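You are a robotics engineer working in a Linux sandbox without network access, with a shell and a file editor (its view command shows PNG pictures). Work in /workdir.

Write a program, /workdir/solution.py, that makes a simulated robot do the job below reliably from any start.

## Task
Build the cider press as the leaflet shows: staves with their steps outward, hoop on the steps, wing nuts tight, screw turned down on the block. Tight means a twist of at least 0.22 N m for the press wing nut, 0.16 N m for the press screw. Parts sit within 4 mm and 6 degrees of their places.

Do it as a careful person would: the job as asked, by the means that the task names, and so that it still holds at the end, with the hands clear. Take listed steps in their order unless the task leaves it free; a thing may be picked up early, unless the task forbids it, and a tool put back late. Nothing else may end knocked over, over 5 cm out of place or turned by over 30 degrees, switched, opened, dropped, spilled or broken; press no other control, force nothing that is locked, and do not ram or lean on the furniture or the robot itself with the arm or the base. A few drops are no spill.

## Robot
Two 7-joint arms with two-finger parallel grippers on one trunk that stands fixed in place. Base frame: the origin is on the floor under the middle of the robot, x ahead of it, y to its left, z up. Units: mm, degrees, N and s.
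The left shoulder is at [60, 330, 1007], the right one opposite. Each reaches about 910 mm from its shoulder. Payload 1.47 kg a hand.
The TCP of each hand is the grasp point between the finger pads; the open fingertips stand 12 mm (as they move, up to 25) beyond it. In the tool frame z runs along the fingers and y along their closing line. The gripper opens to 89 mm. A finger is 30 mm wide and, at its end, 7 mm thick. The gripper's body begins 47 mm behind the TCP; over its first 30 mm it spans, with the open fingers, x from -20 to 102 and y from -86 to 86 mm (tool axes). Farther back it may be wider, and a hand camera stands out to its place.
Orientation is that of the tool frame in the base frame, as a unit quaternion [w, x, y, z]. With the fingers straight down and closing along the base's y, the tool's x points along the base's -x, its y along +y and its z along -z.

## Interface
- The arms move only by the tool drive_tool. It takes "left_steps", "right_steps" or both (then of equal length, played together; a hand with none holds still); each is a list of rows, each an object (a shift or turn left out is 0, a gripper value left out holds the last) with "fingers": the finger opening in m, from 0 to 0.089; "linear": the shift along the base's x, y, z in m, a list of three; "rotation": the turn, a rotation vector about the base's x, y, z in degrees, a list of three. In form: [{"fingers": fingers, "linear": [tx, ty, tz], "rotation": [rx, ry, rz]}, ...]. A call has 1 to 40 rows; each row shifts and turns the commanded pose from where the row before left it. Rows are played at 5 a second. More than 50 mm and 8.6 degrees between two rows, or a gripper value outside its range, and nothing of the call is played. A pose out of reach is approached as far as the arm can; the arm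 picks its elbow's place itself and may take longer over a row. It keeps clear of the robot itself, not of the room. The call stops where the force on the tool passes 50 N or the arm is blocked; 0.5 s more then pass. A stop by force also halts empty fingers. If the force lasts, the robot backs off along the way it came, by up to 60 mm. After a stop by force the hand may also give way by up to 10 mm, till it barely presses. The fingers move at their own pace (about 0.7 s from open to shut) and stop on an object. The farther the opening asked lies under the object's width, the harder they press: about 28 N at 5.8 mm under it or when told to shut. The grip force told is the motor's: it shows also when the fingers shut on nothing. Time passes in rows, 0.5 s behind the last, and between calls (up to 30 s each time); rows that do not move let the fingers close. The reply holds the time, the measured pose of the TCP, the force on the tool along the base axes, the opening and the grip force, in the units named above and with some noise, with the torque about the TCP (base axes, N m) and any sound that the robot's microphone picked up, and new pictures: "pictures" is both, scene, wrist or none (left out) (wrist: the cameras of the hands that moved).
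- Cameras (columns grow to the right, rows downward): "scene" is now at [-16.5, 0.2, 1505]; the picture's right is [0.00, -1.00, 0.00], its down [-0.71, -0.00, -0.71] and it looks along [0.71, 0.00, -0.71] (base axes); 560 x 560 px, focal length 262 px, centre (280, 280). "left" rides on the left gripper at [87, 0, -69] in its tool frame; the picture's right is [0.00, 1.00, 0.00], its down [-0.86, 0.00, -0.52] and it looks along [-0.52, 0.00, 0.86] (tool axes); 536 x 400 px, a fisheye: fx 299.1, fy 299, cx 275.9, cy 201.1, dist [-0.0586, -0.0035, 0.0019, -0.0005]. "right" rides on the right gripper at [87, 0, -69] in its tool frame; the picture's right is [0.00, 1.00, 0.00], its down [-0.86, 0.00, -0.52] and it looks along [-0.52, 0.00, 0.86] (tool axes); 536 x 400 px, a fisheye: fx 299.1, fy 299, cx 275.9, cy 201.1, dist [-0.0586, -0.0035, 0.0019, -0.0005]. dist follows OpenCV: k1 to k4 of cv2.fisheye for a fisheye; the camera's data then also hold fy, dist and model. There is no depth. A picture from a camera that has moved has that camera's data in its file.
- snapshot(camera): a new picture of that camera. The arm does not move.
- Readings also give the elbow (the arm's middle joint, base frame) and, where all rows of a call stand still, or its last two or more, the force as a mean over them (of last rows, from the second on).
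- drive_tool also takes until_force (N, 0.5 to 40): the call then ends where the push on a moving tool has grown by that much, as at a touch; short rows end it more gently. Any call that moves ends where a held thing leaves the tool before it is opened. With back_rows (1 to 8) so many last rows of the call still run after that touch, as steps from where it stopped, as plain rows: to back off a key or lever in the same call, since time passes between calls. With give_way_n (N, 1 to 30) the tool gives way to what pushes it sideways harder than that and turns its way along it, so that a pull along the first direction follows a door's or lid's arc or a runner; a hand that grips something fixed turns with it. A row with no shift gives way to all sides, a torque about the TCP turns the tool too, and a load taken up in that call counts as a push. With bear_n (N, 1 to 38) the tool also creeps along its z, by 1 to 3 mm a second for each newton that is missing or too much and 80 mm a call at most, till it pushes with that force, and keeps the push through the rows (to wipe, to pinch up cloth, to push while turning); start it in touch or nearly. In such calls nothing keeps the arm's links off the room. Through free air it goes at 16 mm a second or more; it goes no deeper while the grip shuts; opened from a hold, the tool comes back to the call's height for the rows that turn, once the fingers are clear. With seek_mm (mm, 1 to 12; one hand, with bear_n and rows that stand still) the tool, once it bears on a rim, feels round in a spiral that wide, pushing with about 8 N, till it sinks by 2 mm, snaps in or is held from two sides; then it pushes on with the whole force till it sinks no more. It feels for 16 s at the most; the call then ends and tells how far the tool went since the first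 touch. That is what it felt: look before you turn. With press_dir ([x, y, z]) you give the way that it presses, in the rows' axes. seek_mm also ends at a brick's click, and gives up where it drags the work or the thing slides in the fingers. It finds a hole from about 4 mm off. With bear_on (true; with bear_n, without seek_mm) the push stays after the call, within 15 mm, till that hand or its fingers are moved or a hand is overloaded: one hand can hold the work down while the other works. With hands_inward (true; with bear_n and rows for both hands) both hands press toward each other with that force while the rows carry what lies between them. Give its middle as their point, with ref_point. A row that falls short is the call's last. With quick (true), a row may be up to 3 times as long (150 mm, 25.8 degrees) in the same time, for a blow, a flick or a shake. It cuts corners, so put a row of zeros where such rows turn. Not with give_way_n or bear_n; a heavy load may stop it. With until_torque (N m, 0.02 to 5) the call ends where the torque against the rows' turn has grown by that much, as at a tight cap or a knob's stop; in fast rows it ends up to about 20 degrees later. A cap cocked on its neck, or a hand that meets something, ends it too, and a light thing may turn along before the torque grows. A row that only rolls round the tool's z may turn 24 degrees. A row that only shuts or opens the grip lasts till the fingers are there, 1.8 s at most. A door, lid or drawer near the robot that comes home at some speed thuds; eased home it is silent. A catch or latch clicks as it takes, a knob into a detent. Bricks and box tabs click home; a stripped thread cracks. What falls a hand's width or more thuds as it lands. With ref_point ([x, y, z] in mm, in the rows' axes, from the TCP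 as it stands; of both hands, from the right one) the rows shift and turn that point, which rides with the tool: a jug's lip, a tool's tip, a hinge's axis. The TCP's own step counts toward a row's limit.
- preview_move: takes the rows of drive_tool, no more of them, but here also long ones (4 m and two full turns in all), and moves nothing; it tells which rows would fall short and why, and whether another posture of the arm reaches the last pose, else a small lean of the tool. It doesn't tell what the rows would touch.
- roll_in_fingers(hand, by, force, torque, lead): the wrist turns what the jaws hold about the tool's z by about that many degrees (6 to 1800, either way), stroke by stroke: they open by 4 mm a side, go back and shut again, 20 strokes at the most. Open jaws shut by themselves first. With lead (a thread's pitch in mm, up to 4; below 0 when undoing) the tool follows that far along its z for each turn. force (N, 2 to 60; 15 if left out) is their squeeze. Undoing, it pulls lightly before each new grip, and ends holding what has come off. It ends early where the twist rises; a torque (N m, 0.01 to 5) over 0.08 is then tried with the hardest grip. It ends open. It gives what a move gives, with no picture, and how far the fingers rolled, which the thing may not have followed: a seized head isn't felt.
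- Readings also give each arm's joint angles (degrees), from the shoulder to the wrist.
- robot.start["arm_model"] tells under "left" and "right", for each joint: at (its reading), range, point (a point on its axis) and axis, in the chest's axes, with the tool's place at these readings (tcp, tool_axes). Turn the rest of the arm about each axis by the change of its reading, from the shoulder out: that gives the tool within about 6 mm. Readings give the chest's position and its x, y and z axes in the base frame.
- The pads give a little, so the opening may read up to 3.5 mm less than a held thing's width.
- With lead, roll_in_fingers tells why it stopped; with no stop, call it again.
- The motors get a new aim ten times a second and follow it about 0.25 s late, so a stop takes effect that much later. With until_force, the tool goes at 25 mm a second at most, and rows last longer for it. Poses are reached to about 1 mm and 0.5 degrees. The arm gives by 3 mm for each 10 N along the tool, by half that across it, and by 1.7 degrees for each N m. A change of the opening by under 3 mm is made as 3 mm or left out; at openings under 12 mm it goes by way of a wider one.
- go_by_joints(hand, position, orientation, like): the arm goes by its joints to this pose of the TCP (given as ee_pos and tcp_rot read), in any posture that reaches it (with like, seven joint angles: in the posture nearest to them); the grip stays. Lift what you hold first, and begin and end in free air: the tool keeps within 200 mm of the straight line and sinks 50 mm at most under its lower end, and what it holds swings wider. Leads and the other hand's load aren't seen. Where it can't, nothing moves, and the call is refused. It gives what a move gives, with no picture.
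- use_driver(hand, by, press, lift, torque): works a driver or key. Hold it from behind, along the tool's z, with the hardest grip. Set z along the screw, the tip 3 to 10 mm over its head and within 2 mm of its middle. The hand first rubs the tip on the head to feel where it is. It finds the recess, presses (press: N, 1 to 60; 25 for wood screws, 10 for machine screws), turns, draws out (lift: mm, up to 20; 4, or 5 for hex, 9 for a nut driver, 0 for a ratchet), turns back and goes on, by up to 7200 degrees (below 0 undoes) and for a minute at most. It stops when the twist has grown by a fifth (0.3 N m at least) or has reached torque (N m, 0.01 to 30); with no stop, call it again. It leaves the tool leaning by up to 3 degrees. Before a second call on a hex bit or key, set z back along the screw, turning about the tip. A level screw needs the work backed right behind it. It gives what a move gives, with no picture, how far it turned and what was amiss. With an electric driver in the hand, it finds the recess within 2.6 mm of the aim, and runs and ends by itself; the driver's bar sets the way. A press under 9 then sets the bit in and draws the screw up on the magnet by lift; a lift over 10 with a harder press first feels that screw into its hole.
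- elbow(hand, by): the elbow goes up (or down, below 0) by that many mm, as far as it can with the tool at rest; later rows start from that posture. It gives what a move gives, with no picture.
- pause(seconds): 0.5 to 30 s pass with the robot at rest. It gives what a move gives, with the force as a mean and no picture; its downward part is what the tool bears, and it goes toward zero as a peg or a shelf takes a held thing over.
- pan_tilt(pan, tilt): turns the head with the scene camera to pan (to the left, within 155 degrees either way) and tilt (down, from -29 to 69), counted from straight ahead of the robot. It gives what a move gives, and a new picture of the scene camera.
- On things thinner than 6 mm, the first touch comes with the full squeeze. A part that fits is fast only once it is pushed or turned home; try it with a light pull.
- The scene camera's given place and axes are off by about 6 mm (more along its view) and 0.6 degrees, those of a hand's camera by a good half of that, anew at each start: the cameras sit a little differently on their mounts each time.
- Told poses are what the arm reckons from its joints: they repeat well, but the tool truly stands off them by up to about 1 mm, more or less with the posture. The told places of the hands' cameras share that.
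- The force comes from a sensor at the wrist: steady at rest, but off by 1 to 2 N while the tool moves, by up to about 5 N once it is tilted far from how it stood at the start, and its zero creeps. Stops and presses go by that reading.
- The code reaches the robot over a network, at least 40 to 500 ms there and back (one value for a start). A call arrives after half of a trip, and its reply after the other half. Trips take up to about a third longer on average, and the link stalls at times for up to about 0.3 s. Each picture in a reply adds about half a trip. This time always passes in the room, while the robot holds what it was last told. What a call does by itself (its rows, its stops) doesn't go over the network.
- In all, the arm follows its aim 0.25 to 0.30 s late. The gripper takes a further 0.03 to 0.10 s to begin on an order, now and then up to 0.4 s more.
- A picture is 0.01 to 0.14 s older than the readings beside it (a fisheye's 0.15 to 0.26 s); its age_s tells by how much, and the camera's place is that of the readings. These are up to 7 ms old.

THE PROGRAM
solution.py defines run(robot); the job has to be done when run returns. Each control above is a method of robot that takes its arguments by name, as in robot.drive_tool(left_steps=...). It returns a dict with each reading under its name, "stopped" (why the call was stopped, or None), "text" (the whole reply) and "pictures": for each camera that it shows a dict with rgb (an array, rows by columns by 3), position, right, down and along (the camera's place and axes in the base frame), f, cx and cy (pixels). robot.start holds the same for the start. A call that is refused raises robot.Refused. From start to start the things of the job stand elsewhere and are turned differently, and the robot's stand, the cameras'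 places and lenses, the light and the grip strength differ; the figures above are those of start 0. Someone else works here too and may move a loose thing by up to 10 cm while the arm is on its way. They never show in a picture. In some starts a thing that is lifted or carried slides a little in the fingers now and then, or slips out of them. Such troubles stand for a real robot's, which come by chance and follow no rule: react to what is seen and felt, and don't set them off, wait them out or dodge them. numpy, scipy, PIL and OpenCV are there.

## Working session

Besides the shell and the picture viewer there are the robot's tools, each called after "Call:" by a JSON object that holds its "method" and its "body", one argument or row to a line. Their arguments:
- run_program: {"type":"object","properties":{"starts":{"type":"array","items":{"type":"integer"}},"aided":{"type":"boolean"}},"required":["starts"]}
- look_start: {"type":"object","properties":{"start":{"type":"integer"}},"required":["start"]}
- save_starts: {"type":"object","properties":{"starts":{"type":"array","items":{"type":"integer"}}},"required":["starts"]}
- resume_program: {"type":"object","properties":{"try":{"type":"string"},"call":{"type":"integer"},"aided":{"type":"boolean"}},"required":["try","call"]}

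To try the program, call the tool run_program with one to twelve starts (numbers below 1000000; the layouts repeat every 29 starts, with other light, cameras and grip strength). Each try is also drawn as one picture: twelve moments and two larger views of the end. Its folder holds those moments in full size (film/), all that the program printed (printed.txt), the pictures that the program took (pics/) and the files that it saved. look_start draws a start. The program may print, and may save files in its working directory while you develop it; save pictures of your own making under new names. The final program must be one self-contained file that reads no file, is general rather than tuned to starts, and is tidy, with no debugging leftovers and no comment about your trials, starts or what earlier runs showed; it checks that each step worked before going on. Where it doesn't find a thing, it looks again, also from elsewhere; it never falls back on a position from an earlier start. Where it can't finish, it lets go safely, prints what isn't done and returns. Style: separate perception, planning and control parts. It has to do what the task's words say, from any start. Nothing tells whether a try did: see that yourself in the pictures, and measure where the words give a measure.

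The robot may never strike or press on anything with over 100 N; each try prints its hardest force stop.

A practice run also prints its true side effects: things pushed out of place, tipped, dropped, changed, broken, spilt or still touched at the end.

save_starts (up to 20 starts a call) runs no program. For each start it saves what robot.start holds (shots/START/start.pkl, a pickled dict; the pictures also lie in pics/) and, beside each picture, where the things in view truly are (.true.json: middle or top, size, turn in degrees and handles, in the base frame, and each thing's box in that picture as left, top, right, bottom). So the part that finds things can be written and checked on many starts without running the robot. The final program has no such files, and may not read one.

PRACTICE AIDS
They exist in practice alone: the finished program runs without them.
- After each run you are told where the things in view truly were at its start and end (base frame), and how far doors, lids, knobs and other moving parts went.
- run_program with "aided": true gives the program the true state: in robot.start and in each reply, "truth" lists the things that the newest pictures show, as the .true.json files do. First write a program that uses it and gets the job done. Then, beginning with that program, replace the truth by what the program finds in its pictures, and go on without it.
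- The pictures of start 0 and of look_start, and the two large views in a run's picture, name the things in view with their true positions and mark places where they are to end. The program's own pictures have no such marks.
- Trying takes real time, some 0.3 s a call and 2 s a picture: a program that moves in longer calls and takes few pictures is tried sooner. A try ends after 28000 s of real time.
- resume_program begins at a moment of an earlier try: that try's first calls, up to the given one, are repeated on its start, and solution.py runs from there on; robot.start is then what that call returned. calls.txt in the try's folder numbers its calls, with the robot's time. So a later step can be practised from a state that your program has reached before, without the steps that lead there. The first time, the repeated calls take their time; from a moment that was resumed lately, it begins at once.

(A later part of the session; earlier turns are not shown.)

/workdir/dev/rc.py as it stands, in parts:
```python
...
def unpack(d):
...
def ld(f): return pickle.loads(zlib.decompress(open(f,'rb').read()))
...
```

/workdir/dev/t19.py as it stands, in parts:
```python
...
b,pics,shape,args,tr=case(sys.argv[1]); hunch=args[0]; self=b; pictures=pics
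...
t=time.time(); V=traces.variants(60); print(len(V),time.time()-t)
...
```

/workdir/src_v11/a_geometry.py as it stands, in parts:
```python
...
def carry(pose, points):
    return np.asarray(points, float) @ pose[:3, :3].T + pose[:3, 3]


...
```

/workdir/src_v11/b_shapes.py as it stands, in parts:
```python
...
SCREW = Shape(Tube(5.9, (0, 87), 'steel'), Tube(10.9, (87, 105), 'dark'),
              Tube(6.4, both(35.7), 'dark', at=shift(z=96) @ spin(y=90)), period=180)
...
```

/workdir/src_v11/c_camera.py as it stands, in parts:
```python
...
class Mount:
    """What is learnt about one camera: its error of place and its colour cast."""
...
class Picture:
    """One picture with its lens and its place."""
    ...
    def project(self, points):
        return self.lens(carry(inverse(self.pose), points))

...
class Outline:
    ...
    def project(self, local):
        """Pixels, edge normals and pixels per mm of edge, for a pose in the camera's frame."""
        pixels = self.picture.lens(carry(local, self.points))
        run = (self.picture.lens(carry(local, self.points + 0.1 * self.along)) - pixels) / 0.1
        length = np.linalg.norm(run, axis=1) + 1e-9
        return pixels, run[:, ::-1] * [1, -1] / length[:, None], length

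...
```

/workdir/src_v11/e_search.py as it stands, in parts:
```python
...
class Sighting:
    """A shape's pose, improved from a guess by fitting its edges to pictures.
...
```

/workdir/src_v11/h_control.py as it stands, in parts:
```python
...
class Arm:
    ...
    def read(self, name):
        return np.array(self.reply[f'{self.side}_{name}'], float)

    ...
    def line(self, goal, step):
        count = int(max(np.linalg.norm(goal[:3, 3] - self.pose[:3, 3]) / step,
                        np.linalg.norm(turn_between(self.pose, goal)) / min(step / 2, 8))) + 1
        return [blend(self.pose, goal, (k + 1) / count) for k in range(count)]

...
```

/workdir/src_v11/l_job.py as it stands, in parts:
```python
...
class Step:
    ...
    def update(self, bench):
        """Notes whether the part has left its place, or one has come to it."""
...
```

```bash
cd /workdir; cat > dev/v39.py <<'EOF'
exec(open('/workdir/dev/rc.py').read())
tiles=[]
for f,st in (('024_start7/r0627_pin_down_SCREW_11.pkl','024_start7/state0627.pkl'),('024_start7/r0716_pin_down_SCREW_14.pkl','024_start7/state0716.pkl'),('024_start9/r0591_pin_down_SCREW_12.pkl','024_start9/state0591.pkl')):
    d=ld('runs/'+f); pics=[]
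    for p in d['pics']:
        m=Mount(); vars(m).update(p['mount']); q=Picture(p['data'],m,p['opening']); q.raw=np.asarray(p['data']['rgb']); pics.append(q)
    b=unpack(ld('runs/'+st)['bench']); pose=[t.pose for t in b.things if t.shape is SCREW][0]
    pose=Sighting(pics,SCREW,pose,(1.5,1.5,1.5,2,2,2),[]).pose
    mid=carry(pose,SCREW.middle)
    def side(p):
        v=p.pose[:3,3]-mid; return abs(v@pose[:3,2])/np.linalg.norm(v)+np.linalg.norm(v)/1000
    for p in sorted(pics,key=side)[:2]:
        # the picture unrolled on the plane through the screw's axis that faces the camera; 4 px a mm
        v=p.pose[:3,3]-mid; a=pose[:3,2]; w=np.cross(v,a); w/=np.linalg.norm(w)
        zz,ww=np.meshgrid(np.arange(-20,120,.25),np.arange(-22,22,.25))
        px=p.project(pose[:3,3]+zz[...,None]*a+ww[...,None]*w).astype(np.float32)
        im=cv2.remap(np.ascontiguousarray(p.raw[:,:,::-1]),px[...,0],px[...,1],cv2.INTER_CUBIC)
        for z,c in ((0,(0,0,255)),(-4,(0,255,255)),(105,(0,0,255))):
            x=int((z+20)*4); cv2.line(im,(x,0),(x,55),c,1); cv2.line(im,(x,120),(x,175),c,1)
        tiles.append(im)
cv2.imwrite('len35.png',np.vstack([np.hstack(tiles[i:i+2]) for i in range(0,len(tiles),2)]))
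EOF
python3 dev/v39.py
```

```text
(no output)
```

View /workdir/len35.png

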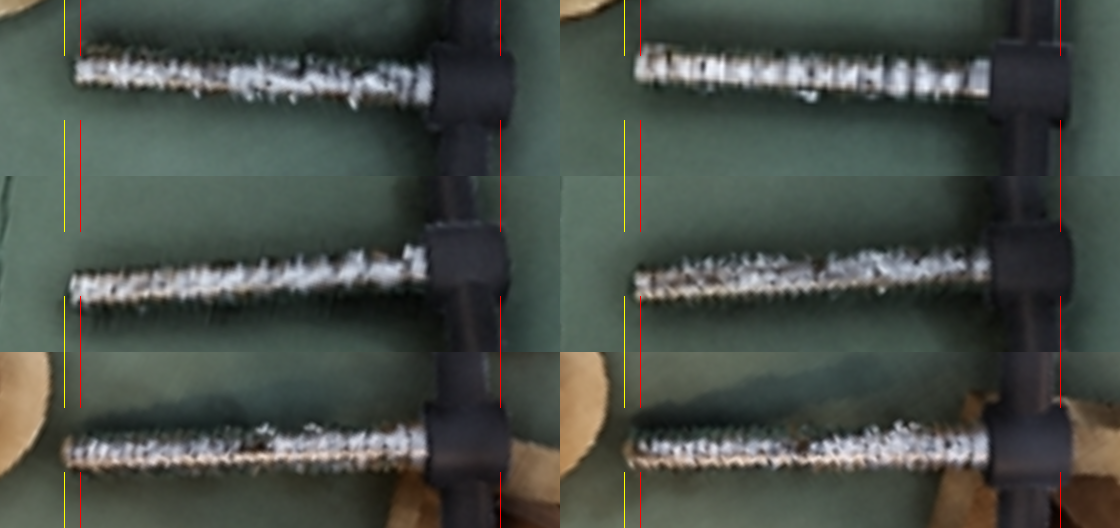

